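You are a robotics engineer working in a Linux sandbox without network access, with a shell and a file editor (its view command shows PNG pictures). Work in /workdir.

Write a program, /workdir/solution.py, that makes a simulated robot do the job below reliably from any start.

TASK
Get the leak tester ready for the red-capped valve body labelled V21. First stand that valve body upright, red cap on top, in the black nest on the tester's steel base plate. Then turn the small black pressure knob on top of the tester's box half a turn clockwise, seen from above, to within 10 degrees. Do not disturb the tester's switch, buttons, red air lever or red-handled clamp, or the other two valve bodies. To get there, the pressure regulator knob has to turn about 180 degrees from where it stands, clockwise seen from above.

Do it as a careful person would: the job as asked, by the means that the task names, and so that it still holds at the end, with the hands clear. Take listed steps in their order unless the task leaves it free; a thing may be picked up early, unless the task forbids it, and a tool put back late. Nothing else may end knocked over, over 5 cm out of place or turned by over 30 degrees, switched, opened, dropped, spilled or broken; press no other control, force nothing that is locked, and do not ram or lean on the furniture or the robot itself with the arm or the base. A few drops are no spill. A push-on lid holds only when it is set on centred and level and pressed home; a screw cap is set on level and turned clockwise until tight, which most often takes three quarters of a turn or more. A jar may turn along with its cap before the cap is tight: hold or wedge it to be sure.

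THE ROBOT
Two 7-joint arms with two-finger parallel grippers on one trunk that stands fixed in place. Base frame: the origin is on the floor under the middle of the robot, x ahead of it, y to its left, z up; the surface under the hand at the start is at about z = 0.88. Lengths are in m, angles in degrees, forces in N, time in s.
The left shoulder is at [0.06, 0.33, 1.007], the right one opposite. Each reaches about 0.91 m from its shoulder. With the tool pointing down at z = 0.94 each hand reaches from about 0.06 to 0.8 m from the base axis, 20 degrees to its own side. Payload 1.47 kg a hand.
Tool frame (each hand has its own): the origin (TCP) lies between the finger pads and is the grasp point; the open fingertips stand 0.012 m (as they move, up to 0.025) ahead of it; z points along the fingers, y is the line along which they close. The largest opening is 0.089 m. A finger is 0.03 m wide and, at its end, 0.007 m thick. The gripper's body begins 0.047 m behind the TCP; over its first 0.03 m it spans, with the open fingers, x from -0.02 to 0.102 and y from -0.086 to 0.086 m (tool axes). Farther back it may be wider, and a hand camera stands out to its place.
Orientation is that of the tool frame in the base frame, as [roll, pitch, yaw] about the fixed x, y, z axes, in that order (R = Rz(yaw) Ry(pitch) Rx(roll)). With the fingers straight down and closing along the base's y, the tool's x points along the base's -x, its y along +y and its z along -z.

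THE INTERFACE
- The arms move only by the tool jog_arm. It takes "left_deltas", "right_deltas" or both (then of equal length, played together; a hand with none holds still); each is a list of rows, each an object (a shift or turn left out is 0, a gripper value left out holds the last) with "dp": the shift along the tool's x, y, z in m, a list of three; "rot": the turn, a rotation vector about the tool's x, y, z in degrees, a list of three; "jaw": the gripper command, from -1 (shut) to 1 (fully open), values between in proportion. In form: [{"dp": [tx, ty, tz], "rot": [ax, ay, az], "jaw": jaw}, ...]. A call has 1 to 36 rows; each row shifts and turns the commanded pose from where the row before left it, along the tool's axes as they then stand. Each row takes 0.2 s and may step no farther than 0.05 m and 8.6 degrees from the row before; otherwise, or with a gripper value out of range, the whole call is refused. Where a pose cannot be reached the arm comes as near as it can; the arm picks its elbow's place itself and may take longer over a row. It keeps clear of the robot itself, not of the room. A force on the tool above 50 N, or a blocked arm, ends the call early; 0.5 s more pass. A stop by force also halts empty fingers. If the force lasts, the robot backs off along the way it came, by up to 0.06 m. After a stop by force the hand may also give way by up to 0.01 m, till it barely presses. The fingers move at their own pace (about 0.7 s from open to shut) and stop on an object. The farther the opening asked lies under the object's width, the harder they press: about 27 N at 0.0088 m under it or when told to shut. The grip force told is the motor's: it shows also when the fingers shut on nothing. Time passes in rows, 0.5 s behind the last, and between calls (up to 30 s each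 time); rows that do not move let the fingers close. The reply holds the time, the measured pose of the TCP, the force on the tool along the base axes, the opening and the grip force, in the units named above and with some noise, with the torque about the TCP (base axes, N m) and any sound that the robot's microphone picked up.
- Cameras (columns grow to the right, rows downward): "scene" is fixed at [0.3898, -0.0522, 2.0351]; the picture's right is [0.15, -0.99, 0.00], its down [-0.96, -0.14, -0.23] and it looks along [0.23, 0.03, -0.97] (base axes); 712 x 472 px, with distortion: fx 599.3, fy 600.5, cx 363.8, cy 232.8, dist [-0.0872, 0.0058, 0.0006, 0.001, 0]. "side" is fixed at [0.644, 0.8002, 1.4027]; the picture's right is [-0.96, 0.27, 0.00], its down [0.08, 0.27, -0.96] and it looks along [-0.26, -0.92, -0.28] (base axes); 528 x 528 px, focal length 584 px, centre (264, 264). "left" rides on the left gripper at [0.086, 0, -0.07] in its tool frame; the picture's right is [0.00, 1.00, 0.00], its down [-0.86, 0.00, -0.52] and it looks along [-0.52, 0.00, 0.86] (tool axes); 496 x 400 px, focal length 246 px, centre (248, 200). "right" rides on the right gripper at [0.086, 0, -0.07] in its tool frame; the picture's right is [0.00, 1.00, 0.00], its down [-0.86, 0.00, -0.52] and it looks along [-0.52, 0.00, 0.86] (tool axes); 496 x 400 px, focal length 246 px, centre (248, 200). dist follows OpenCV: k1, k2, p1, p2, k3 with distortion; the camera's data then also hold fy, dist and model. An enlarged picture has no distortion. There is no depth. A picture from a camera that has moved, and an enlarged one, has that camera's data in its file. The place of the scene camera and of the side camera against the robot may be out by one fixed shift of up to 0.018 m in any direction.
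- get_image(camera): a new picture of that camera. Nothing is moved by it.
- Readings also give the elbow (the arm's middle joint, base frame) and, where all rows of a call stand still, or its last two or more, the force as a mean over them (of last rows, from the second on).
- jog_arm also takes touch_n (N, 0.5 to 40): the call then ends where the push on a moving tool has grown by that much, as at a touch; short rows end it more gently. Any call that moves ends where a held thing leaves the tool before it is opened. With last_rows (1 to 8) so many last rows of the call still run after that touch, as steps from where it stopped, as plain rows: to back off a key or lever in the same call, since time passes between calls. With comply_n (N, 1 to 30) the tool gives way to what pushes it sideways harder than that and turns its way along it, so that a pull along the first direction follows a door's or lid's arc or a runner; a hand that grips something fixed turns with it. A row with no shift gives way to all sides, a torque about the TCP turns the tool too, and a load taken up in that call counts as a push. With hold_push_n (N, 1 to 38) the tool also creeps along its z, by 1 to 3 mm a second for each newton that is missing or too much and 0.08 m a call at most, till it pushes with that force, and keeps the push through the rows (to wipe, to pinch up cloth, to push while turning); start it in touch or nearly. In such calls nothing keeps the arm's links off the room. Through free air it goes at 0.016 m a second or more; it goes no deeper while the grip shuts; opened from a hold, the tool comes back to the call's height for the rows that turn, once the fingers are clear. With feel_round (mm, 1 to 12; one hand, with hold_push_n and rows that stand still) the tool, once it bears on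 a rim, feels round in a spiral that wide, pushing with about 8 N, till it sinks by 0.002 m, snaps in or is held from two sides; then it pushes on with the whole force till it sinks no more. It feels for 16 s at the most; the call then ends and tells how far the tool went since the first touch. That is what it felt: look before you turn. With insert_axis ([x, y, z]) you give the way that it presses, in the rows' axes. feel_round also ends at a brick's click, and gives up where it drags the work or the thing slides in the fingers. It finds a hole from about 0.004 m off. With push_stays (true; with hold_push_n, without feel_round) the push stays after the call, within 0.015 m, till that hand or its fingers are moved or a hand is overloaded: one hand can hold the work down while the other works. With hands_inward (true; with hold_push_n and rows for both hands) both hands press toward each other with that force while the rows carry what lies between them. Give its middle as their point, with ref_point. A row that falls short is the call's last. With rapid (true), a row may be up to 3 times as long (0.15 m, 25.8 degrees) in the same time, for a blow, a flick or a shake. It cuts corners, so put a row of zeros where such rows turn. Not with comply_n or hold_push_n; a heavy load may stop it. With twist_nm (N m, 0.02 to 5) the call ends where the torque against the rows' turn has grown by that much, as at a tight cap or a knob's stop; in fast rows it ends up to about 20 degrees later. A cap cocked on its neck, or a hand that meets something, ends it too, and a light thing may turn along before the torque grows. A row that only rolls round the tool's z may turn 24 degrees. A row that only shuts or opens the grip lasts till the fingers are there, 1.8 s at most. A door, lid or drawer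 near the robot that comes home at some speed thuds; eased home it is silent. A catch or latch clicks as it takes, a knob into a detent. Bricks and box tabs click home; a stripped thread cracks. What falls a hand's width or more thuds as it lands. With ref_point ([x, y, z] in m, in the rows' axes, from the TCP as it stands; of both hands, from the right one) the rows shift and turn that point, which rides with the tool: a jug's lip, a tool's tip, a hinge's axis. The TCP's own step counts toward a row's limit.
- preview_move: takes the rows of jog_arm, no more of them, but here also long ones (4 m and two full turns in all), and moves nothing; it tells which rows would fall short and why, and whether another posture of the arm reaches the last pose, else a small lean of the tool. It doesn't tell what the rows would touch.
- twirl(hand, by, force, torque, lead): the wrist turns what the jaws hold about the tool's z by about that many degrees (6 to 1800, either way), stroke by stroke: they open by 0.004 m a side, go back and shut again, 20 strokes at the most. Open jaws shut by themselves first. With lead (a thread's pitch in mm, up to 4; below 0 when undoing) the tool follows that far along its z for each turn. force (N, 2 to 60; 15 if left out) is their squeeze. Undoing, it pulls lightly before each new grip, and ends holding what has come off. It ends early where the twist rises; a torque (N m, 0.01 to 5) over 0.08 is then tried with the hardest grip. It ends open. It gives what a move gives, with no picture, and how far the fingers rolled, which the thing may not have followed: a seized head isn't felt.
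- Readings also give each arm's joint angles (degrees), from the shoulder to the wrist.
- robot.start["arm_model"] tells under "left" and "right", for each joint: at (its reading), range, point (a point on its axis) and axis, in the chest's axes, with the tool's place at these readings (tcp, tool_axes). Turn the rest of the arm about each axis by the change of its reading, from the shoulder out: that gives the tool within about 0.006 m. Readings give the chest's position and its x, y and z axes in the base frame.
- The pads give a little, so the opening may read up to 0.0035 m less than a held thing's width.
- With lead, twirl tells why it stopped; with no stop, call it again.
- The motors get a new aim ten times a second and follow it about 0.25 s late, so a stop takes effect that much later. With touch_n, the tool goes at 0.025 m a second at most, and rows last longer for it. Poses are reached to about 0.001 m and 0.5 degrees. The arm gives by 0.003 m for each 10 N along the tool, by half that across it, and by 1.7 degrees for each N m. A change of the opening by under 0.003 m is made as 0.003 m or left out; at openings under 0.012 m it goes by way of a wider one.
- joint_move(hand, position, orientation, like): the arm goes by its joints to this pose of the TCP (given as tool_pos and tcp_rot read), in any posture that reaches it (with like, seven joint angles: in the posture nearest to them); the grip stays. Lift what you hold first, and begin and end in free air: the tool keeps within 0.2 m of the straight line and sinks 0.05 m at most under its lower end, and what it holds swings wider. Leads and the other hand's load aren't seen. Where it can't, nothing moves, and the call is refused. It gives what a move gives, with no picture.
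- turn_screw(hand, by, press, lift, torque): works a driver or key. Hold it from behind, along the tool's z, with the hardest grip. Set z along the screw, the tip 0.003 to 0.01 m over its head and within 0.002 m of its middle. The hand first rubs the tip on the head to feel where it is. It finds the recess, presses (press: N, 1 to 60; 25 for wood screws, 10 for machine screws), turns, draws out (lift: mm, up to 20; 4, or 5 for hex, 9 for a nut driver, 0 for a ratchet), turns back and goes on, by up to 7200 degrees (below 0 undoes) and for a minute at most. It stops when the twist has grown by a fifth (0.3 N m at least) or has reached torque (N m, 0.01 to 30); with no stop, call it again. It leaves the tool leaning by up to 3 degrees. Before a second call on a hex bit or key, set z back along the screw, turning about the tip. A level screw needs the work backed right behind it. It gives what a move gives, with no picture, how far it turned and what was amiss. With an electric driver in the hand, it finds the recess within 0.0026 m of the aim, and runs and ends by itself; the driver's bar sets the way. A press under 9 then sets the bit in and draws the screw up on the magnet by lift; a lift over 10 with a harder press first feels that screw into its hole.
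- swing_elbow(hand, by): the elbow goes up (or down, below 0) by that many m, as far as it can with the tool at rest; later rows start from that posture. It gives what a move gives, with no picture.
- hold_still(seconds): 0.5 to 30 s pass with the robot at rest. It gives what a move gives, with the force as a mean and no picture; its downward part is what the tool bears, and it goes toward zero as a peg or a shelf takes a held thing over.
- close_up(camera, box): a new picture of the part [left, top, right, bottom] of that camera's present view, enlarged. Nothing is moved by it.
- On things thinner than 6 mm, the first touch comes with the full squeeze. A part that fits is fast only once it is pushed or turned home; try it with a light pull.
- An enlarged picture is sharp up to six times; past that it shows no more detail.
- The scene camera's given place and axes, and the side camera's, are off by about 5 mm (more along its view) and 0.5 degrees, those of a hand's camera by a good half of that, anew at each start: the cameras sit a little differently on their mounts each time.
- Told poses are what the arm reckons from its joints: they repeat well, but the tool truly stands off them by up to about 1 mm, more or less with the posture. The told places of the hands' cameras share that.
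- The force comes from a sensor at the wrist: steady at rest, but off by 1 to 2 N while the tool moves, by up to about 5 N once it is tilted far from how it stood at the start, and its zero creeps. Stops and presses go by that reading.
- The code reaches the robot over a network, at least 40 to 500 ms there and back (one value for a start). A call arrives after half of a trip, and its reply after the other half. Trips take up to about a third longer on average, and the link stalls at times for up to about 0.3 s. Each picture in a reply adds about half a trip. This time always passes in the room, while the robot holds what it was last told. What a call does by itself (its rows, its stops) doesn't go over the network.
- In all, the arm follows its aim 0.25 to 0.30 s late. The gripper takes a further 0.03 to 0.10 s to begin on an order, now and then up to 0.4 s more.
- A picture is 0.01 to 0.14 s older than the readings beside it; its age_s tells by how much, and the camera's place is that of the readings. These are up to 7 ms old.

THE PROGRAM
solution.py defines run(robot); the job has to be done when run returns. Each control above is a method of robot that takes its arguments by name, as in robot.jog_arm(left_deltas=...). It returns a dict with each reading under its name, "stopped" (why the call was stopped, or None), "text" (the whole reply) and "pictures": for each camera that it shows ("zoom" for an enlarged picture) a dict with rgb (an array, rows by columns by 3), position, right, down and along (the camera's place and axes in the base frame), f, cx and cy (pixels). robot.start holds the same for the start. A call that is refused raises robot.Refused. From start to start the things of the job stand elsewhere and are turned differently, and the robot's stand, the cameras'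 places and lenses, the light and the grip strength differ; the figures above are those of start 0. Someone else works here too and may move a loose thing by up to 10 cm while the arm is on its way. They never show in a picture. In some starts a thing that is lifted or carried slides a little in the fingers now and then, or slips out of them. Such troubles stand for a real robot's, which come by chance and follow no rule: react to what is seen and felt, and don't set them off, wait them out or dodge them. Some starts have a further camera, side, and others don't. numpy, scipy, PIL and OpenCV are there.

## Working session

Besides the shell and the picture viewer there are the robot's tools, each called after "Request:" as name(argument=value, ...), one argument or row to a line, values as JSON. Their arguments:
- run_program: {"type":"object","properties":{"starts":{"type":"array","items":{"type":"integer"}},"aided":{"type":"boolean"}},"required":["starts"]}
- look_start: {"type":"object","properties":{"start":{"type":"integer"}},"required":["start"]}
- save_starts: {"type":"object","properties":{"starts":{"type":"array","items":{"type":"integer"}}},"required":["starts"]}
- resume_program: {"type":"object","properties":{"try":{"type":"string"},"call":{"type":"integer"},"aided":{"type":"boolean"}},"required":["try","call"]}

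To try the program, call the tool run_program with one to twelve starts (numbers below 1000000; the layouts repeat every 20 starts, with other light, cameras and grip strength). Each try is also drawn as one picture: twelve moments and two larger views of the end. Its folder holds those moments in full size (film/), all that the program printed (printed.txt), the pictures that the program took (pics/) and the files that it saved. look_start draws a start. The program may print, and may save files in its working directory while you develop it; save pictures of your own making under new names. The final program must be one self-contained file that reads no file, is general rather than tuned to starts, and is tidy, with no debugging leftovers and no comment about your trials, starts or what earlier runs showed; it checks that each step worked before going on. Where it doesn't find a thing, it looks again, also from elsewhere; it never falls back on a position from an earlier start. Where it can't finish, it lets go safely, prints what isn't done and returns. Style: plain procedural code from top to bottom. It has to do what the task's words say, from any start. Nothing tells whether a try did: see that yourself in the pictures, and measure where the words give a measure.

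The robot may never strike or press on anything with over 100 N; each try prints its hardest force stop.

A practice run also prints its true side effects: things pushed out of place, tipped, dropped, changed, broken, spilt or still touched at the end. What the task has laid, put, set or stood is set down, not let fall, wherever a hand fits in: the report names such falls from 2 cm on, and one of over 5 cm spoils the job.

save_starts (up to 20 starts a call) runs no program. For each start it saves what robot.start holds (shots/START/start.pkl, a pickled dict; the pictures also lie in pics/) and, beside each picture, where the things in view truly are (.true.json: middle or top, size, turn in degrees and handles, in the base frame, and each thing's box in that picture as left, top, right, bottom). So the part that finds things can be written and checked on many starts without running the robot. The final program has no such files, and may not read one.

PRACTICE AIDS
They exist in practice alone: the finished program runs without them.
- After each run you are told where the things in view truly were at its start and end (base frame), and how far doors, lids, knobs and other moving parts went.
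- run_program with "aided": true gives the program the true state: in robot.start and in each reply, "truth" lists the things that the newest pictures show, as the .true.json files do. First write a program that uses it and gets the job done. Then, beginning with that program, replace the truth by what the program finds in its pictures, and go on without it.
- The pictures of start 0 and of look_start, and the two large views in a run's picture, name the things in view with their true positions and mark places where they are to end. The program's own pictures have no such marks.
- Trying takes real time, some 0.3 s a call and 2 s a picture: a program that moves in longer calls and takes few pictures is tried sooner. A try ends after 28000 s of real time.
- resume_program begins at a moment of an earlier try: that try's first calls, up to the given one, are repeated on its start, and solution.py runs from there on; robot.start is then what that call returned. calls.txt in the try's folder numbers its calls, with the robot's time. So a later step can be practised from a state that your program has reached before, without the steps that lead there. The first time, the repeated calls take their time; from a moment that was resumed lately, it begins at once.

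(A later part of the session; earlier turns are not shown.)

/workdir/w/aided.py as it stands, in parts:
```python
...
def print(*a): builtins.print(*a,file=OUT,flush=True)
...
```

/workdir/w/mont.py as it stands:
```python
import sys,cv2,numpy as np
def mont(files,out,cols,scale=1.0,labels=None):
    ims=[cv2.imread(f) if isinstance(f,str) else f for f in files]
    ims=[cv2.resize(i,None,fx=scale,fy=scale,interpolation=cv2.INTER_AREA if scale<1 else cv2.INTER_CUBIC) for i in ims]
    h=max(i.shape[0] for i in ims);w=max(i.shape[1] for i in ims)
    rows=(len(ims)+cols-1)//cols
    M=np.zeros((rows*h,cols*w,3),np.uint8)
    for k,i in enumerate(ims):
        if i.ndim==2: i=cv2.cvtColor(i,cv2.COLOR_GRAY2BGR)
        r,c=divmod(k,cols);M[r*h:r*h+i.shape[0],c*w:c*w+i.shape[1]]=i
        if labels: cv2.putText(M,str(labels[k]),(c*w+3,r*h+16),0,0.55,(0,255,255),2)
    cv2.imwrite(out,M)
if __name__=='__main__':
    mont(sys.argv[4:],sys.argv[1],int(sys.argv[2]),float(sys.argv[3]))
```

Request:
run_program(
  starts=[13,1,2,4,6,16],
  aided=true,
)

```text
start 13: the program ran to its end; ended at 56 s after 58 calls; force stops 0; side effects: none; picture: runs/005_start13/film.png
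truly, at the start (base frame, m): dispensing valve body middle [0.325, 0.095, 0.916], turned -86.0 degrees; leak tester nest top [0.619, -0.055, 0.904], turned -90.0 degrees; pressure regulator knob middle [0.698, -0.202, 1.094], turned to 0.0 degrees (shut 0.0, open 270.0); dispensing valve body middle [0.42, 0.09, 0.916], turned -97.0 degrees; dispensing valve body middle [0.515, 0.1, 0.916], turned -87.0 degrees; dust cap middle [0.326, 0.095, 0.948], turned -86.0 degrees; dust cap middle [0.421, 0.09, 0.948], turned -97.0 degrees; dust cap middle [0.516, 0.1, 0.948], turned -87.0 degrees
truly, at the end (base frame, m): dispensing valve body middle [0.62, -0.056, 0.94], turned -90.0 degrees; leak tester nest top [0.619, -0.055, 0.904], turned -90.0 degrees; pressure regulator knob middle [0.698, -0.202, 1.094], turned to 45.1 degrees (shut 0.0, open 270.0); dispensing valve body middle [0.42, 0.09, 0.916], turned -97.0 degrees; dispensing valve body middle [0.515, 0.1, 0.916], turned -87.0 degrees; air valve lever middle [0.835, -0.282, 1.162], turned to 0.0 degrees (shut 0.0, open 90.0); clamp pad middle [0.676, -0.055, 1.075], slid to -0.0 (shut 0.0, open 0.003); toggle clamp middle [0.734, -0.055, 1.085], turned to 95.0 degrees (shut 0.0, open 95.0); clamp bar middle [0.694, -0.055, 1.038], turned to 82.0 degrees (shut -3.0, open 90.0); dust cap middle [0.421, 0.09, 0.948], turned -97.0 degrees; test button middle [0.645, -0.265, 0.932], slid to -0.0 (shut 0.0, open 0.003); tester power switch middle [0.638, -0.188, 0.928], turned to -25.0 degrees (shut -25.0, open 25.0); dust cap middle [0.516, 0.1, 0.948], turned -87.0 degrees; dust cap middle [0.62, -0.056, 0.973], turned -90.0 degrees; press ram middle [0.63, -0.505, 1.043], slid to 0.0 (shut 0.0, open 0.026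); press lever middle [0.688, -0.56, 1.164], turned to -0.0 degrees (shut 0.0, open 105.0)
truly, parts that move: pressure regulator knob turns from 0 (shut) to 270 (open) degrees: 0 at the start, 0 to 45.2 on the way, 45.1 at the end; clamp pad slides from 0 (shut) to 3 (open) mm: -0 at the start, -0 to -0 on the way, -0 at the end; clamp bar turns from -3 (shut) to 90 (open) degrees: 82 at the start, 82 to 82 on the way, 82 at the end; toggle clamp turns from 0 (shut) to 95 (open) degrees: 95 at the start, 95 to 95 on the way, 95 at the end; tester power switch turns from -25 (shut) to 25 (open) degrees: -25 at the start, -25 to -25 on the way, -25 at the end; test button slides from 0 (shut) to 3 (open) mm: -0 at the start, -0 to -0 on the way, -0 at the end; vent button slides from 0 (shut) to 3 (open) mm: -0 at the start, -0 to -0 on the way, -0 at the end; bronze bush slides from 0 (shut) to 10 (open) mm: 0 at the start, 0 to 0 on the way, 0 at the end

start 1: the program ran to its end; ended at 57 s after 58 calls; force stops 0; side effects: none; picture: runs/005_start1/film.png
truly, at the start (base frame, m): dispensing valve body middle [0.379, 0.145, 0.916], turned -86.0 degrees; leak tester nest top [0.619, -0.005, 0.904], turned -90.0 degrees; pressure regulator knob middle [0.698, -0.152, 1.094], turned to 0.0 degrees (shut 0.0, open 270.0); dispensing valve body middle [0.474, 0.14, 0.916], turned -97.0 degrees; dispensing valve body middle [0.569, 0.15, 0.916], turned -87.0 degrees; dust cap middle [0.38, 0.145, 0.948], turned -86.0 degrees; dust cap middle [0.475, 0.14, 0.948], turned -97.0 degrees
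truly, at the end (base frame, m): dispensing valve body middle [0.619, -0.006, 0.94], turned -90.0 degrees; leak tester nest top [0.619, -0.005, 0.904], turned -90.0 degrees; pressure regulator knob middle [0.698, -0.152, 1.094], turned to 44.8 degrees (shut 0.0, open 270.0); dispensing valve body middle [0.474, 0.14, 0.916], turned -97.0 degrees; dispensing valve body middle [0.569, 0.15, 0.916], turned -87.0 degrees; air valve lever middle [0.835, -0.232, 1.162], turned to 0.0 degrees (shut 0.0, open 90.0); clamp pad middle [0.676, -0.005, 1.075], slid to -0.0 (shut 0.0, open 0.003); toggle clamp middle [0.734, -0.005, 1.085], turned to 95.0 degrees (shut 0.0, open 95.0); dust cap middle [0.475, 0.14, 0.948], turned -97.0 degrees; clamp bar middle [0.694, -0.005, 1.038], turned to 82.0 degrees (shut -3.0, open 90.0); test button middle [0.645, -0.215, 0.932], slid to -0.0 (shut 0.0, open 0.003); tester power switch middle [0.638, -0.138, 0.928], turned to -25.0 degrees (shut -25.0, open 25.0); dust cap middle [0.57, 0.15, 0.948], turned -87.0 degrees; dust cap middle [0.62, -0.006, 0.973], turned -90.0 degrees; press ram middle [0.63, -0.455, 1.043], slid to 0.0 (shut 0.0, open 0.026); press lever middle [0.688, -0.51, 1.164], turned to -0.0 degrees (shut 0.0, open 105.0)
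truly, parts that move: pressure regulator knob turns from 0 (shut) to 270 (open) degrees: 0 at the start, 0 to 44.8 on the way, 44.8 at the end; clamp pad slides from 0 (shut) to 3 (open) mm: -0 at the start, -0 to -0 on the way, -0 at the end; clamp bar turns from -3 (shut) to 90 (open) degrees: 82 at the start, 82 to 82 on the way, 82 at the end; toggle clamp turns from 0 (shut) to 95 (open) degrees: 95 at the start, 95 to 95 on the way, 95 at the end; tester power switch turns from -25 (shut) to 25 (open) degrees: -25 at the start, -25 to -25 on the way, -25 at the end; test button slides from 0 (shut) to 3 (open) mm: -0 at the start, -0 to -0 on the way, -0 at the end; vent button slides from 0 (shut) to 3 (open) mm: -0 at the start, -0 to -0 on the way, -0 at the end; press ram slides from 0 (shut) to 26 (open) mm: 0 at the start, 0 to 0 on the way, 0 at the end

start 2: the program ran to its end; ended at 63 s after 58 calls; force stops 0; side effects: module tipped; module/cap tipped; module/cap was pushed out of place; module/cap came off; picture: runs/005_start2/film.png
truly, at the start (base frame, m): dispensing valve body middle [0.554, 0.23, 0.916], turned -86.0 degrees; leak tester nest top [0.669, 0.045, 0.904], turned -90.0 degrees; pressure regulator knob middle [0.748, -0.102, 1.094], turned to 0.0 degrees (shut 0.0, open 270.0); dispensing valve body middle [0.649, 0.225, 0.916], turned -97.0 degrees; dispensing valve body middle [0.744, 0.235, 0.916], turned -87.0 degrees
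truly, at the end (base frame, m): dispensing valve body middle [0.594, 0.064, 0.923], turned -90.0 degrees; leak tester nest top [0.669, 0.045, 0.904], turned -90.0 degrees; pressure regulator knob middle [0.748, -0.102, 1.094], turned to 44.9 degrees (shut 0.0, open 270.0); dispensing valve body middle [0.649, 0.225, 0.916], turned -97.0 degrees; dispensing valve body middle [0.744, 0.235, 0.916], turned -87.0 degrees; air valve lever middle [0.885, -0.182, 1.162], turned to 0.0 degrees (shut 0.0, open 90.0); clamp pad middle [0.726, 0.045, 1.075], slid to -0.0 (shut 0.0, open 0.003); toggle clamp middle [0.784, 0.045, 1.085], turned to 95.0 degrees (shut 0.0, open 95.0); clamp bar middle [0.744, 0.045, 1.038], turned to 82.0 degrees (shut -3.0, open 90.0); tester power switch middle [0.688, -0.088, 0.928], turned to -25.0 degrees (shut -25.0, open 25.0); press ram middle [0.68, -0.405, 1.043], slid to 0.0 (shut 0.0, open 0.026); dust cap middle [0.65, 0.225, 0.948], turned -97.0 degrees; press lever middle [0.738, -0.46, 1.164], turned to -0.0 degrees (shut 0.0, open 105.0); dust cap middle [0.692, 0.046, 0.917], turned -85.0 degrees; cross screwdriver middle [0.555, -0.17, 0.895], turned 86.0 degrees; bronze bush middle [0.545, -0.33, 0.912], slid to 0.0 (shut 0.0, open 0.01)
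truly, parts that move: pressure regulator knob turns from 0 (shut) to 270 (open) degrees: 0 at the start, 0 to 44.9 on the way, 44.9 at the end; clamp pad slides from 0 (shut) to 3 (open) mm: -0 at the start, -0 to -0 on the way, -0 at the end; clamp bar turns from -3 (shut) to 90 (open) degrees: 82 at the start, 82 to 82 on the way, 82 at the end; toggle clamp turns from 0 (shut) to 95 (open) degrees: 95 at the start, 95 to 95 on the way, 95 at the end; tester power switch turns from -25 (shut) to 25 (open) degrees: -25 at the start, -25 to -25 on the way, -25 at the end; test button slides from 0 (shut) to 3 (open) mm: -0 at the start, -0 to -0 on the way, -0 at the end; vent button slides from 0 (shut) to 3 (open) mm: -0 at the start, -0 to -0 on the way, -0 at the end; press ram slides from 0 (shut) to 26 (open) mm: 0 at the start, 0 to 0 on the way, 0 at the end

start 4: the program ran to its end; ended at 53 s after 58 calls; force stops 0; side effects: none; picture: runs/005_start4/film.png
truly, at the start (base frame, m): dispensing valve body middle [0.554, 0.044, 0.916], turned -86.0 degrees; leak tester nest top [0.669, -0.055, 0.904], turned -90.0 degrees; pressure regulator knob middle [0.748, -0.202, 1.094], turned to 0.0 degrees (shut 0.0, open 270.0); dispensing valve body middle [0.649, 0.039, 0.916], turned -97.0 degrees; dispensing valve body middle [0.744, 0.049, 0.916], turned -87.0 degrees
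truly, at the end (base frame, m): dispensing valve body middle [0.67, -0.054, 0.94], turned -90.0 degrees; leak tester nest top [0.669, -0.055, 0.904], turned -90.0 degrees; pressure regulator knob middle [0.748, -0.202, 1.094], turned to 43.8 degrees (shut 0.0, open 270.0); dispensing valve body middle [0.649, 0.039, 0.916], turned -97.0 degrees; dispensing valve body middle [0.744, 0.049, 0.916], turned -87.0 degrees; air valve lever middle [0.885, -0.282, 1.162], turned to 0.0 degrees (shut 0.0, open 90.0); clamp pad middle [0.726, -0.055, 1.075], slid to -0.0 (shut 0.0, open 0.003); toggle clamp middle [0.784, -0.055, 1.085], turned to 95.0 degrees (shut 0.0, open 95.0); clamp bar middle [0.744, -0.055, 1.038], turned to 82.0 degrees (shut -3.0, open 90.0); tester power switch middle [0.688, -0.188, 0.928], turned to -25.0 degrees (shut -25.0, open 25.0); dust cap middle [0.671, -0.054, 0.973], turned -90.0 degrees; press ram middle [0.68, -0.505, 1.043], slid to 0.0 (shut 0.0, open 0.026); press lever middle [0.738, -0.56, 1.164], turned to -0.0 degrees (shut 0.0, open 105.0); cross screwdriver middle [0.555, -0.27, 0.895], turned 86.0 degrees; dust cap middle [0.65, 0.039, 0.948], turned -97.0 degrees; bronze bush middle [0.545, -0.43, 0.912], slid to 0.0 (shut 0.0, open 0.01)
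truly, parts that move: pressure regulator knob turns from 0 (shut) to 270 (open) degrees: 0 at the start, 0 to 43.8 on the way, 43.8 at the end; clamp pad slides from 0 (shut) to 3 (open) mm: -0 at the start, -0 to -0 on the way, -0 at the end; clamp bar turns from -3 (shut) to 90 (open) degrees: 82 at the start, 82 to 82 on the way, 82 at the end; toggle clamp turns from 0 (shut) to 95 (open) degrees: 95 at the start, 95 to 95 on the way, 95 at the end; tester power switch turns from -25 (shut) to 25 (open) degrees: -25 at the start, -25 to -25 on the way, -25 at the end; test button slides from 0 (shut) to 3 (open) mm: -0 at the start, -0 to -0 on the way, -0 at the end; vent button slides from 0 (shut) to 3 (open) mm: -0 at the start, -0 to -0 on the way, -0 at the end; bronze bush slides from 0 (shut) to 10 (open) mm: 0 at the start, 0 to 0 on the way, 0 at the end

start 6: the program ran to its end; ended at 61 s after 58 calls; force stops 0; side effects: none; picture: runs/005_start6/film.png
truly, at the start (base frame, m): dispensing valve body middle [0.578, 0.145, 0.916], turned -86.0 degrees; leak tester nest top [0.619, -0.005, 0.904], turned -90.0 degrees; pressure regulator knob middle [0.698, -0.152, 1.094], turned to 0.0 degrees (shut 0.0, open 270.0); dispensing valve body middle [0.673, 0.14, 0.916], turned -97.0 degrees; dispensing valve body middle [0.768, 0.15, 0.916], turned -87.0 degrees
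truly, at the end (base frame, m): dispensing valve body middle [0.62, -0.005, 0.94], turned -90.0 degrees; leak tester nest top [0.619, -0.005, 0.904], turned -90.0 degrees; pressure regulator knob middle [0.698, -0.152, 1.094], turned to 45.4 degrees (shut 0.0, open 270.0); dispensing valve body middle [0.673, 0.14, 0.916], turned -97.0 degrees; dispensing valve body middle [0.768, 0.15, 0.916], turned -87.0 degrees; air valve lever middle [0.835, -0.232, 1.162], turned to 0.0 degrees (shut 0.0, open 90.0); clamp pad middle [0.676, -0.005, 1.075], slid to -0.0 (shut 0.0, open 0.003); toggle clamp middle [0.734, -0.005, 1.085], turned to 95.0 degrees (shut 0.0, open 95.0); clamp bar middle [0.694, -0.005, 1.038], turned to 82.0 degrees (shut -3.0, open 90.0); tester power switch middle [0.638, -0.138, 0.928], turned to -25.0 degrees (shut -25.0, open 25.0); dust cap middle [0.621, -0.005, 0.973], turned -90.0 degrees; press ram middle [0.63, -0.455, 1.043], slid to 0.0 (shut 0.0, open 0.026); press lever middle [0.688, -0.51, 1.164], turned to -0.0 degrees (shut 0.0, open 105.0); cross screwdriver middle [0.505, -0.22, 0.895], turned 86.0 degrees; dust cap middle [0.674, 0.14, 0.948], turned -97.0 degrees; valve seat middle [0.638, 0.371, 0.898], turned -107.0 degrees
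truly, parts that move: pressure regulator knob turns from 0 (shut) to 270 (open) degrees: 0 at the start, 0 to 45.4 on the way, 45.4 at the end; clamp pad slides from 0 (shut) to 3 (open) mm: -0 at the start, -0 to -0 on the way, -0 at the end; clamp bar turns from -3 (shut) to 90 (open) degrees: 82 at the start, 82 to 82 on the way, 82 at the end; toggle clamp turns from 0 (shut) to 95 (open) degrees: 95 at the start, 95 to 95 on the way, 95 at the end; tester power switch turns from -25 (shut) to 25 (open) degrees: -25 at the start, -25 to -25 on the way, -25 at the end; test button slides from 0 (shut) to 3 (open) mm: -0 at the start, -0 to -0 on the way, -0 at the end; vent button slides from 0 (shut) to 3 (open) mm: -0 at the start, -0 to -0 on the way, -0 at the end; press ram slides from 0 (shut) to 26 (open) mm: 0 at the start, 0 to 0 on the way, 0 at the end

start 16: the program ran to its end; ended at 49 s after 58 calls; force stops 0; side effects: none; picture: runs/005_start16/film.png
truly, at the start (base frame, m): dispensing valve body middle [0.601, 0.145, 0.916], turned -86.0 degrees; leak tester nest top [0.619, -0.005, 0.904], turned -90.0 degrees; pressure regulator knob middle [0.698, -0.152, 1.094], turned to 0.0 degrees (shut 0.0, open 270.0); dispensing valve body middle [0.696, 0.14, 0.916], turned -97.0 degrees; dispensing valve body middle [0.791, 0.15, 0.916], turned -87.0 degrees
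truly, at the end (base frame, m): dispensing valve body middle [0.619, -0.006, 0.94], turned -90.0 degrees; leak tester nest top [0.619, -0.005, 0.904], turned -90.0 degrees; pressure regulator knob middle [0.698, -0.152, 1.094], turned to 45.3 degrees (shut 0.0, open 270.0); dispensing valve body middle [0.696, 0.14, 0.916], turned -97.0 degrees; dispensing valve body middle [0.791, 0.15, 0.916], turned -87.0 degrees; air valve lever middle [0.835, -0.232, 1.162], turned to 0.0 degrees (shut 0.0, open 90.0); clamp pad middle [0.676, -0.005, 1.075], slid to -0.0 (shut 0.0, open 0.003); toggle clamp middle [0.734, -0.005, 1.085], turned to 95.0 degrees (shut 0.0, open 95.0); clamp bar middle [0.694, -0.005, 1.038], turned to 82.0 degrees (shut -3.0, open 90.0); test button middle [0.645, -0.215, 0.932], slid to -0.0 (shut 0.0, open 0.003); tester power switch middle [0.638, -0.138, 0.928], turned to -25.0 degrees (shut -25.0, open 25.0); vent button middle [0.645, -0.279, 0.932], slid to -0.0 (shut 0.0, open 0.003); dust cap middle [0.62, -0.006, 0.973], turned -90.0 degrees; cross screwdriver middle [0.505, -0.22, 0.895], turned 86.0 degrees; valve seat middle [0.638, 0.371, 0.898], turned -107.0 degrees; dust cap middle [0.697, 0.14, 0.948], turned -97.0 degrees
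truly, parts that move: pressure regulator knob turns from 0 (shut) to 270 (open) degrees: 0 at the start, 0 to 45.3 on the way, 45.3 at the end; clamp pad slides from 0 (shut) to 3 (open) mm: -0 at the start, -0 to -0 on the way, -0 at the end; clamp bar turns from -3 (shut) to 90 (open) degrees: 82 at the start, 82 to 82 on the way, 82 at the end; toggle clamp turns from 0 (shut) to 95 (open) degrees: 95 at the start, 95 to 95 on the way, 95 at the end; tester power switch turns from -25 (shut) to 25 (open) degrees: -25 at the start, -25 to -25 on the way, -25 at the end; test button slides from 0 (shut) to 3 (open) mm: -0 at the start, -0 to -0 on the way, -0 at the end; vent button slides from 0 (shut) to 3 (open) mm: -0 at the start, -0 to -0 on the way, -0 at the end; press lever turns from 0 (shut) to 105 (open) degrees: -0 at the start, -0 to -0 on the way, -0 at the end
```

```bash
cd /workdir; grep 'BODY\|MOVED\|stopped' runs/005_start*/out.txt | cut -c10-120; python3 - <<'E'
import pickle,sys
sys.path.insert(0,'w')
from mont import mont
L=pickle.load(open('runs/005_start2/log.pkl','rb'))
d={}
for l in L: d.setdefault(l[0],l)
L=[d[k] for k in 'held0 held1 held2 held3 placed after'.split()]
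mont([list(l[2]['pictures'].values())[0]['rgb'][...,::-1].copy() for l in L],'w/m.png',3,0.8,[l[0] for l in L])
for l in L: print(l[0],l[1]['t'],l[1]['left_tool_pos'],l[1]['left_finger_gap'],l[1]['stopped'],[x for x in l[1]['text'].split('\n') if 'sound' in x or 'heard' in x])
E
```

```text
start1/out.txt:BODY [  0.   0. -10.] -86.0 0 0.0381
start1/out.txt:BODY [  0.   0. -10.] -90.0 0 0.0381
start1/out.txt:BODY [  0.  -0. -10.] -90.0 0 0.0381
start1/out.txt:go left [ 0.619 -0.005  0.935] err [ 0.5 -1.2 15. ] 0.1 stopped in row 12 (left hand): the force
start1/out.txt:BODY [ -1.   0. -10.] -90.0 0 0.0381
start13/out.txt:BODY [ -0.  -0. -10.] -86.0 0 0.0381
start13/out.txt:BODY [ -0.  -1. -10.] -90.0 1 0.0381
start13/out.txt:BODY [  0.  -1. -10.] -90.0 0 0.0381
start13/out.txt:go left [ 0.619 -0.055  0.935] err [ 0.7 -0.5 14.4] 0.2 stopped in row 12 (left hand): the forc
start13/out.txt:BODY [ 0. -1. -9.] -90.0 0 0.0381
start16/out.txt:BODY [  1.  -1. -10.] -86.0 0 0.038
start16/out.txt:BODY [  0.   0. -11.] -90.0 0 0.038
start16/out.txt:BODY [ -0.  -1. -10.] -90.0 0 0.038
start16/out.txt:go left [ 0.619 -0.005  0.935] err [ 0.7 -0.6 15.2] 0.3 stopped in row 12 (left hand): the forc
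start16/out.txt:BODY [ -1.  -0. -10.] -90.0 0 0.038
start2/out.txt:BODY [  1.   0. -10.] -86.0 0 0.0378
start2/out.txt:go left [0.554 0.045 0.975] err [ 1.1 45.3  2.6] 1.3 stopped in row 8 (left hand): the held thin
start2/out.txt:BODY [  7.  10. -58.] -87.0 17 0.0226
start2/out.txt:BODY [-75.  19. -52.] -90.0 63 0.0226
start2/out.txt:go left [0.669 0.045 0.935] err [0.  0.2 9.4] 0.2 stopped in row 13 (left hand): the force on th
start2/out.txt:BODY [-75.  19. -21.] -90.0 63 0.0226
start4/out.txt:BODY [ 0.  1. -9.] -86.0 0 0.038
start4/out.txt:BODY [  0.   1. -10.] -90.0 0 0.038
start4/out.txt:BODY [ -0.   1. -10.] -90.0 0 0.038
start4/out.txt:go left [ 0.669 -0.055  0.935] err [ 0.8  0.5 14.3] 0.1 stopped in row 12 (left hand): the force
start4/out.txt:BODY [ 0.  1. -9.] -90.0 0 0.038
start6/out.txt:BODY [ 1.  1. -9.] -86.0 0 0.0381
start6/out.txt:BODY [  0.   1. -10.] -90.0 0 0.0381
start6/out.txt:BODY [  0.   0. -10.] -90.0 0 0.0381
start6/out.txt:go left [ 0.619 -0.005  0.935] err [ 0.5  0.1 14.5] 0.1 stopped in row 12 (left hand): the force
start6/out.txt:BODY [  0.  -0. -10.] -90.0 0 0.0381
held0 20.8 [0.5536, 0.2294, 0.925] 0.0378 None []
held1 22.8 [0.5539, 0.2299, 0.9748] 0.0378 None []
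held2 25.9 [0.5551, 0.0903, 0.9776] 0.0226 stopped in row 8 (left hand): the held thing left the tool; the commanded pose is now the measured one ['heard: pop']
held3 28.4 [0.6694, 0.0448, 0.9748] 0.0226 None []
placed 32.5 [0.669, 0.0452, 0.9444] 0.0226 stopped in row 13 (left hand): the force on the tool changed by as much as was asked; the commanded pose now lies on the row's line, as far along as the tool got []
after 36.2 [0.6487, 0.0454, 1.0147] 0.0581 None []
```

View /workdir/w/m.png

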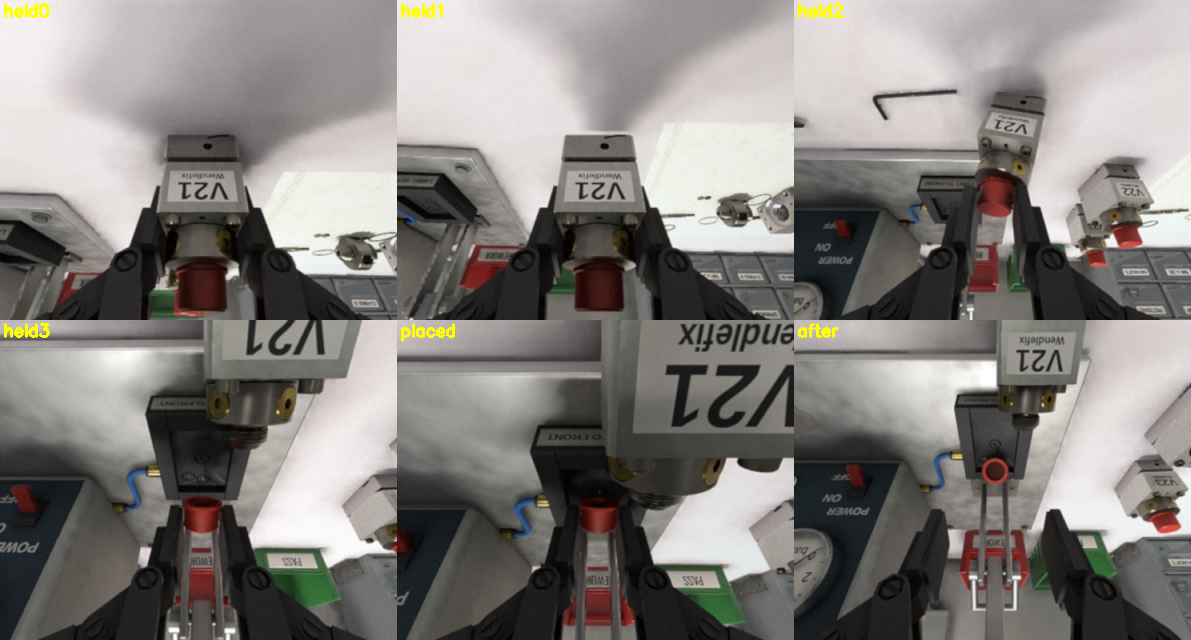

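```bash
cd /workdir; cat > w/data.py <<'E'
import pickle,sys,glob
sys.path.insert(0,'w')
from mont import mont
import numpy as np,cv2
def load(run):
    d={}
    for tag,rep,r in pickle.load(open(f'runs/{run}/log.pkl','rb')):
        d.setdefault(tag,(rep,r,list(r['pictures'].values())[0]))
    return d
def bgr(p): return p['rgb'][...,::-1].copy()
E
python3 - <<'E'
import sys;sys.path.insert(0,'w')
from data import *
a=load('005_start13');b=load('005_start2')
ims=[bgr(a[k][2]) for k in 'v_hi_z v_lo_z held0_z held3_z nest_lo_z nest_obl_z after_z k_lo_z'.split()]
print([i.shape for i in ims])
mont(ims,'w/m.png',4,1.0)
E
```

```text
[(400, 496, 3), (400, 496, 3), (400, 496, 3), (400, 496, 3), (400, 496, 3), (400, 496, 3), (400, 496, 3), (400, 496, 3)]
```

View /workdir/w/m.png

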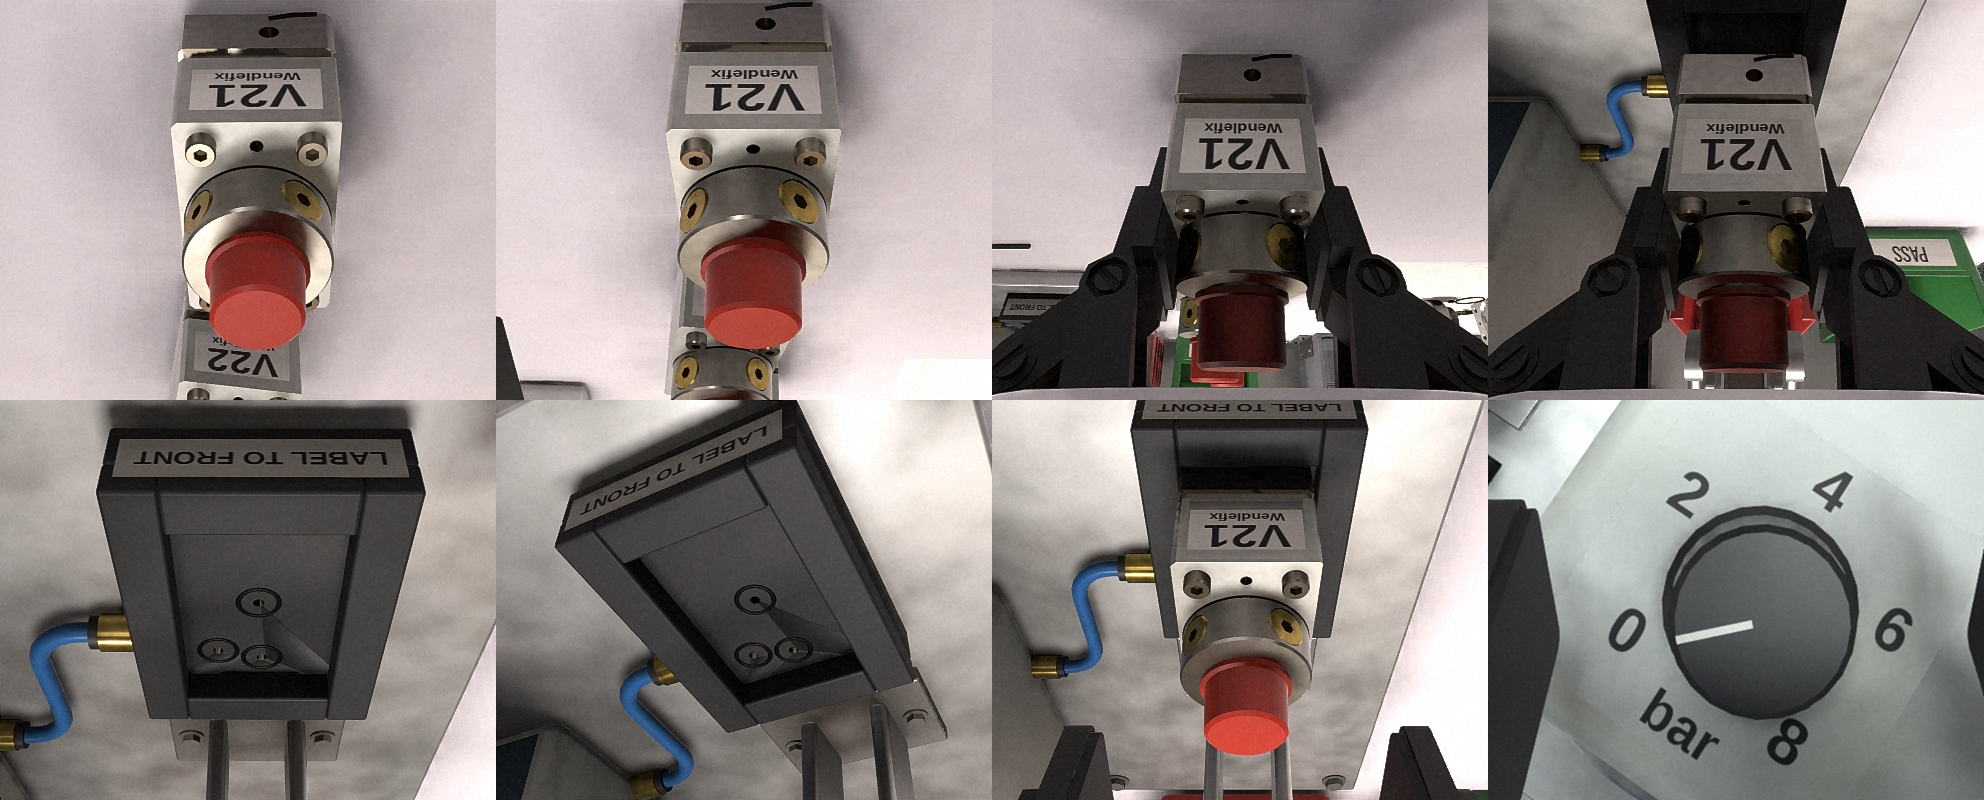

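```bash
cd /workdir; python3 - <<'E'
import sys;sys.path.insert(0,'w')
from data import *
from lib import *
np.set_printoptions(precision=1,suppress=True)
a=load('005_start13')
def ray(p,u,v):
    d=p['along']+p['right']*(u-p['cx'])/p['f']+p['down']*(v-p['cy'])/p['f'];return d/np.linalg.norm(d)
def tri(*obs):
    A=np.zeros((3,3));b=np.zeros(3)
    for k,u,v in obs:
        p=a[k][2];d=ray(p,u%496,v%400);M=np.eye(3)-np.outer(d,d);A+=M;b+=M@p['position']
    return np.linalg.solve(A,b)
N=np.array([.619,-.055,.904])
for n,p,q in [('fr',(97,490),(556,543)),('fl',(426,490),(810,430)),('br',(147,717),(730,731)),('bl',(371,717),(912,680)),('pfr',(164,535),(618,563)),('pfl',(359,535),(769,497)),('pbr',(186,698),(733,702)),('pbl',(330,698),(868,657)),('ring',(259,603),(755,599)),('botfr',(111,429),(571,495)),('lab r top',(113,477),(563,528)),('lab r bot',(122,439),(574,498))]:
    print(n,(tri(('nest_lo_z',*p),('nest_obl_z',*q))-N)*1000)
B=np.array([.325,.095,.88]);Rb=Rot.from_euler('z',4,degrees=True).as_matrix()
for n,p,q in [('top r',(171,123),(1162,190)),('top l',(342,123),(1323,190)),('bot r',(185,15),(1182,55)),('bot l',(331,15),(1303,55)),('lab tr',(188,110),(1179,173)),('lab tl',(324,110),(1306,173)),('lab br',(192,69),(1185,119)),('lab bl',(321,69),(1299,119)),('hole',(268,32),(1252,75)),('tophole',(256,146),(1242,202)),('captopfront',(257,291),(1242,364))]:
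    print(n,Rb.T@(tri(('v_hi_z',*p),('held0_z',*q))-B)*1000)
# rectified front
def rect(p,o,ex,ey,w,h,s):
    u,v=np.meshgrid(np.arange(w),np.arange(h));P=o+(u[...,None]-w/2)*s*ex+(v[...,None]-h/2)*s*ey-p['position']
    z=P@p['along'];return cv2.remap(bgr(p),(p['cx']+p['f']*(P@p['right'])/z).astype('f'),(p['cy']+p['f']*(P@p['down'])/z).astype('f'),cv2.INTER_CUBIC)
im=rect(a['held0_z'][2],B+Rb@[-.03,0,.025],-Rb[:,1],-Rb[:,2],700,800,1/15000)
f=bgr(a['nest_hi'][2])[220:400]; g=bgr(a['after'][2])[220:400]
f=np.vstack([cv2.resize((255*(x/255.)**0.6).astype('uint8')[:,20:220],None,fx=3,fy=3,interpolation=cv2.INTER_CUBIC)[:400] for x in (f,g)])
cv2.imwrite('w/m.png',np.hstack([im,f]))
E
```

```text
fr [-41.7 -29.5   6.4]
fl [-39.6  36.1   2.2]
br [ 48.3 -30.7   4.4]
bl [39.7 34.5 10.1]
pfr [-32.9 -17.1  10.1]
pfl [-32.2  22.8   8.1]
pbr [ 25.4 -16.9  12.2]
pbl [32.2 23.5  6.1]
ring [ 1.1  2.4 -0.7]
botfr [-41.8 -29.4 -12.9]
lab r top [-43.6 -26.2   4.7]
lab r bot [-43.2 -26.2  -7.8]
top r [-28.5 -16.8  43.5]
top l [-27.5  20.6  42.9]
bot r [-30.3 -16.1   0.9]
bot l [-28.7  20.5  -1.1]
lab tr [-29.  -13.3  39.5]
lab tl [-28.3  16.9  38.9]
lab br [-29.7 -13.1  24.2]
lab bl [-28.7  16.8  23.2]
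hole [-29.8   4.6   8.5]
tophole [-22.3   1.7  43.6]
captopfront [-7.6  1.7 74.9]
```

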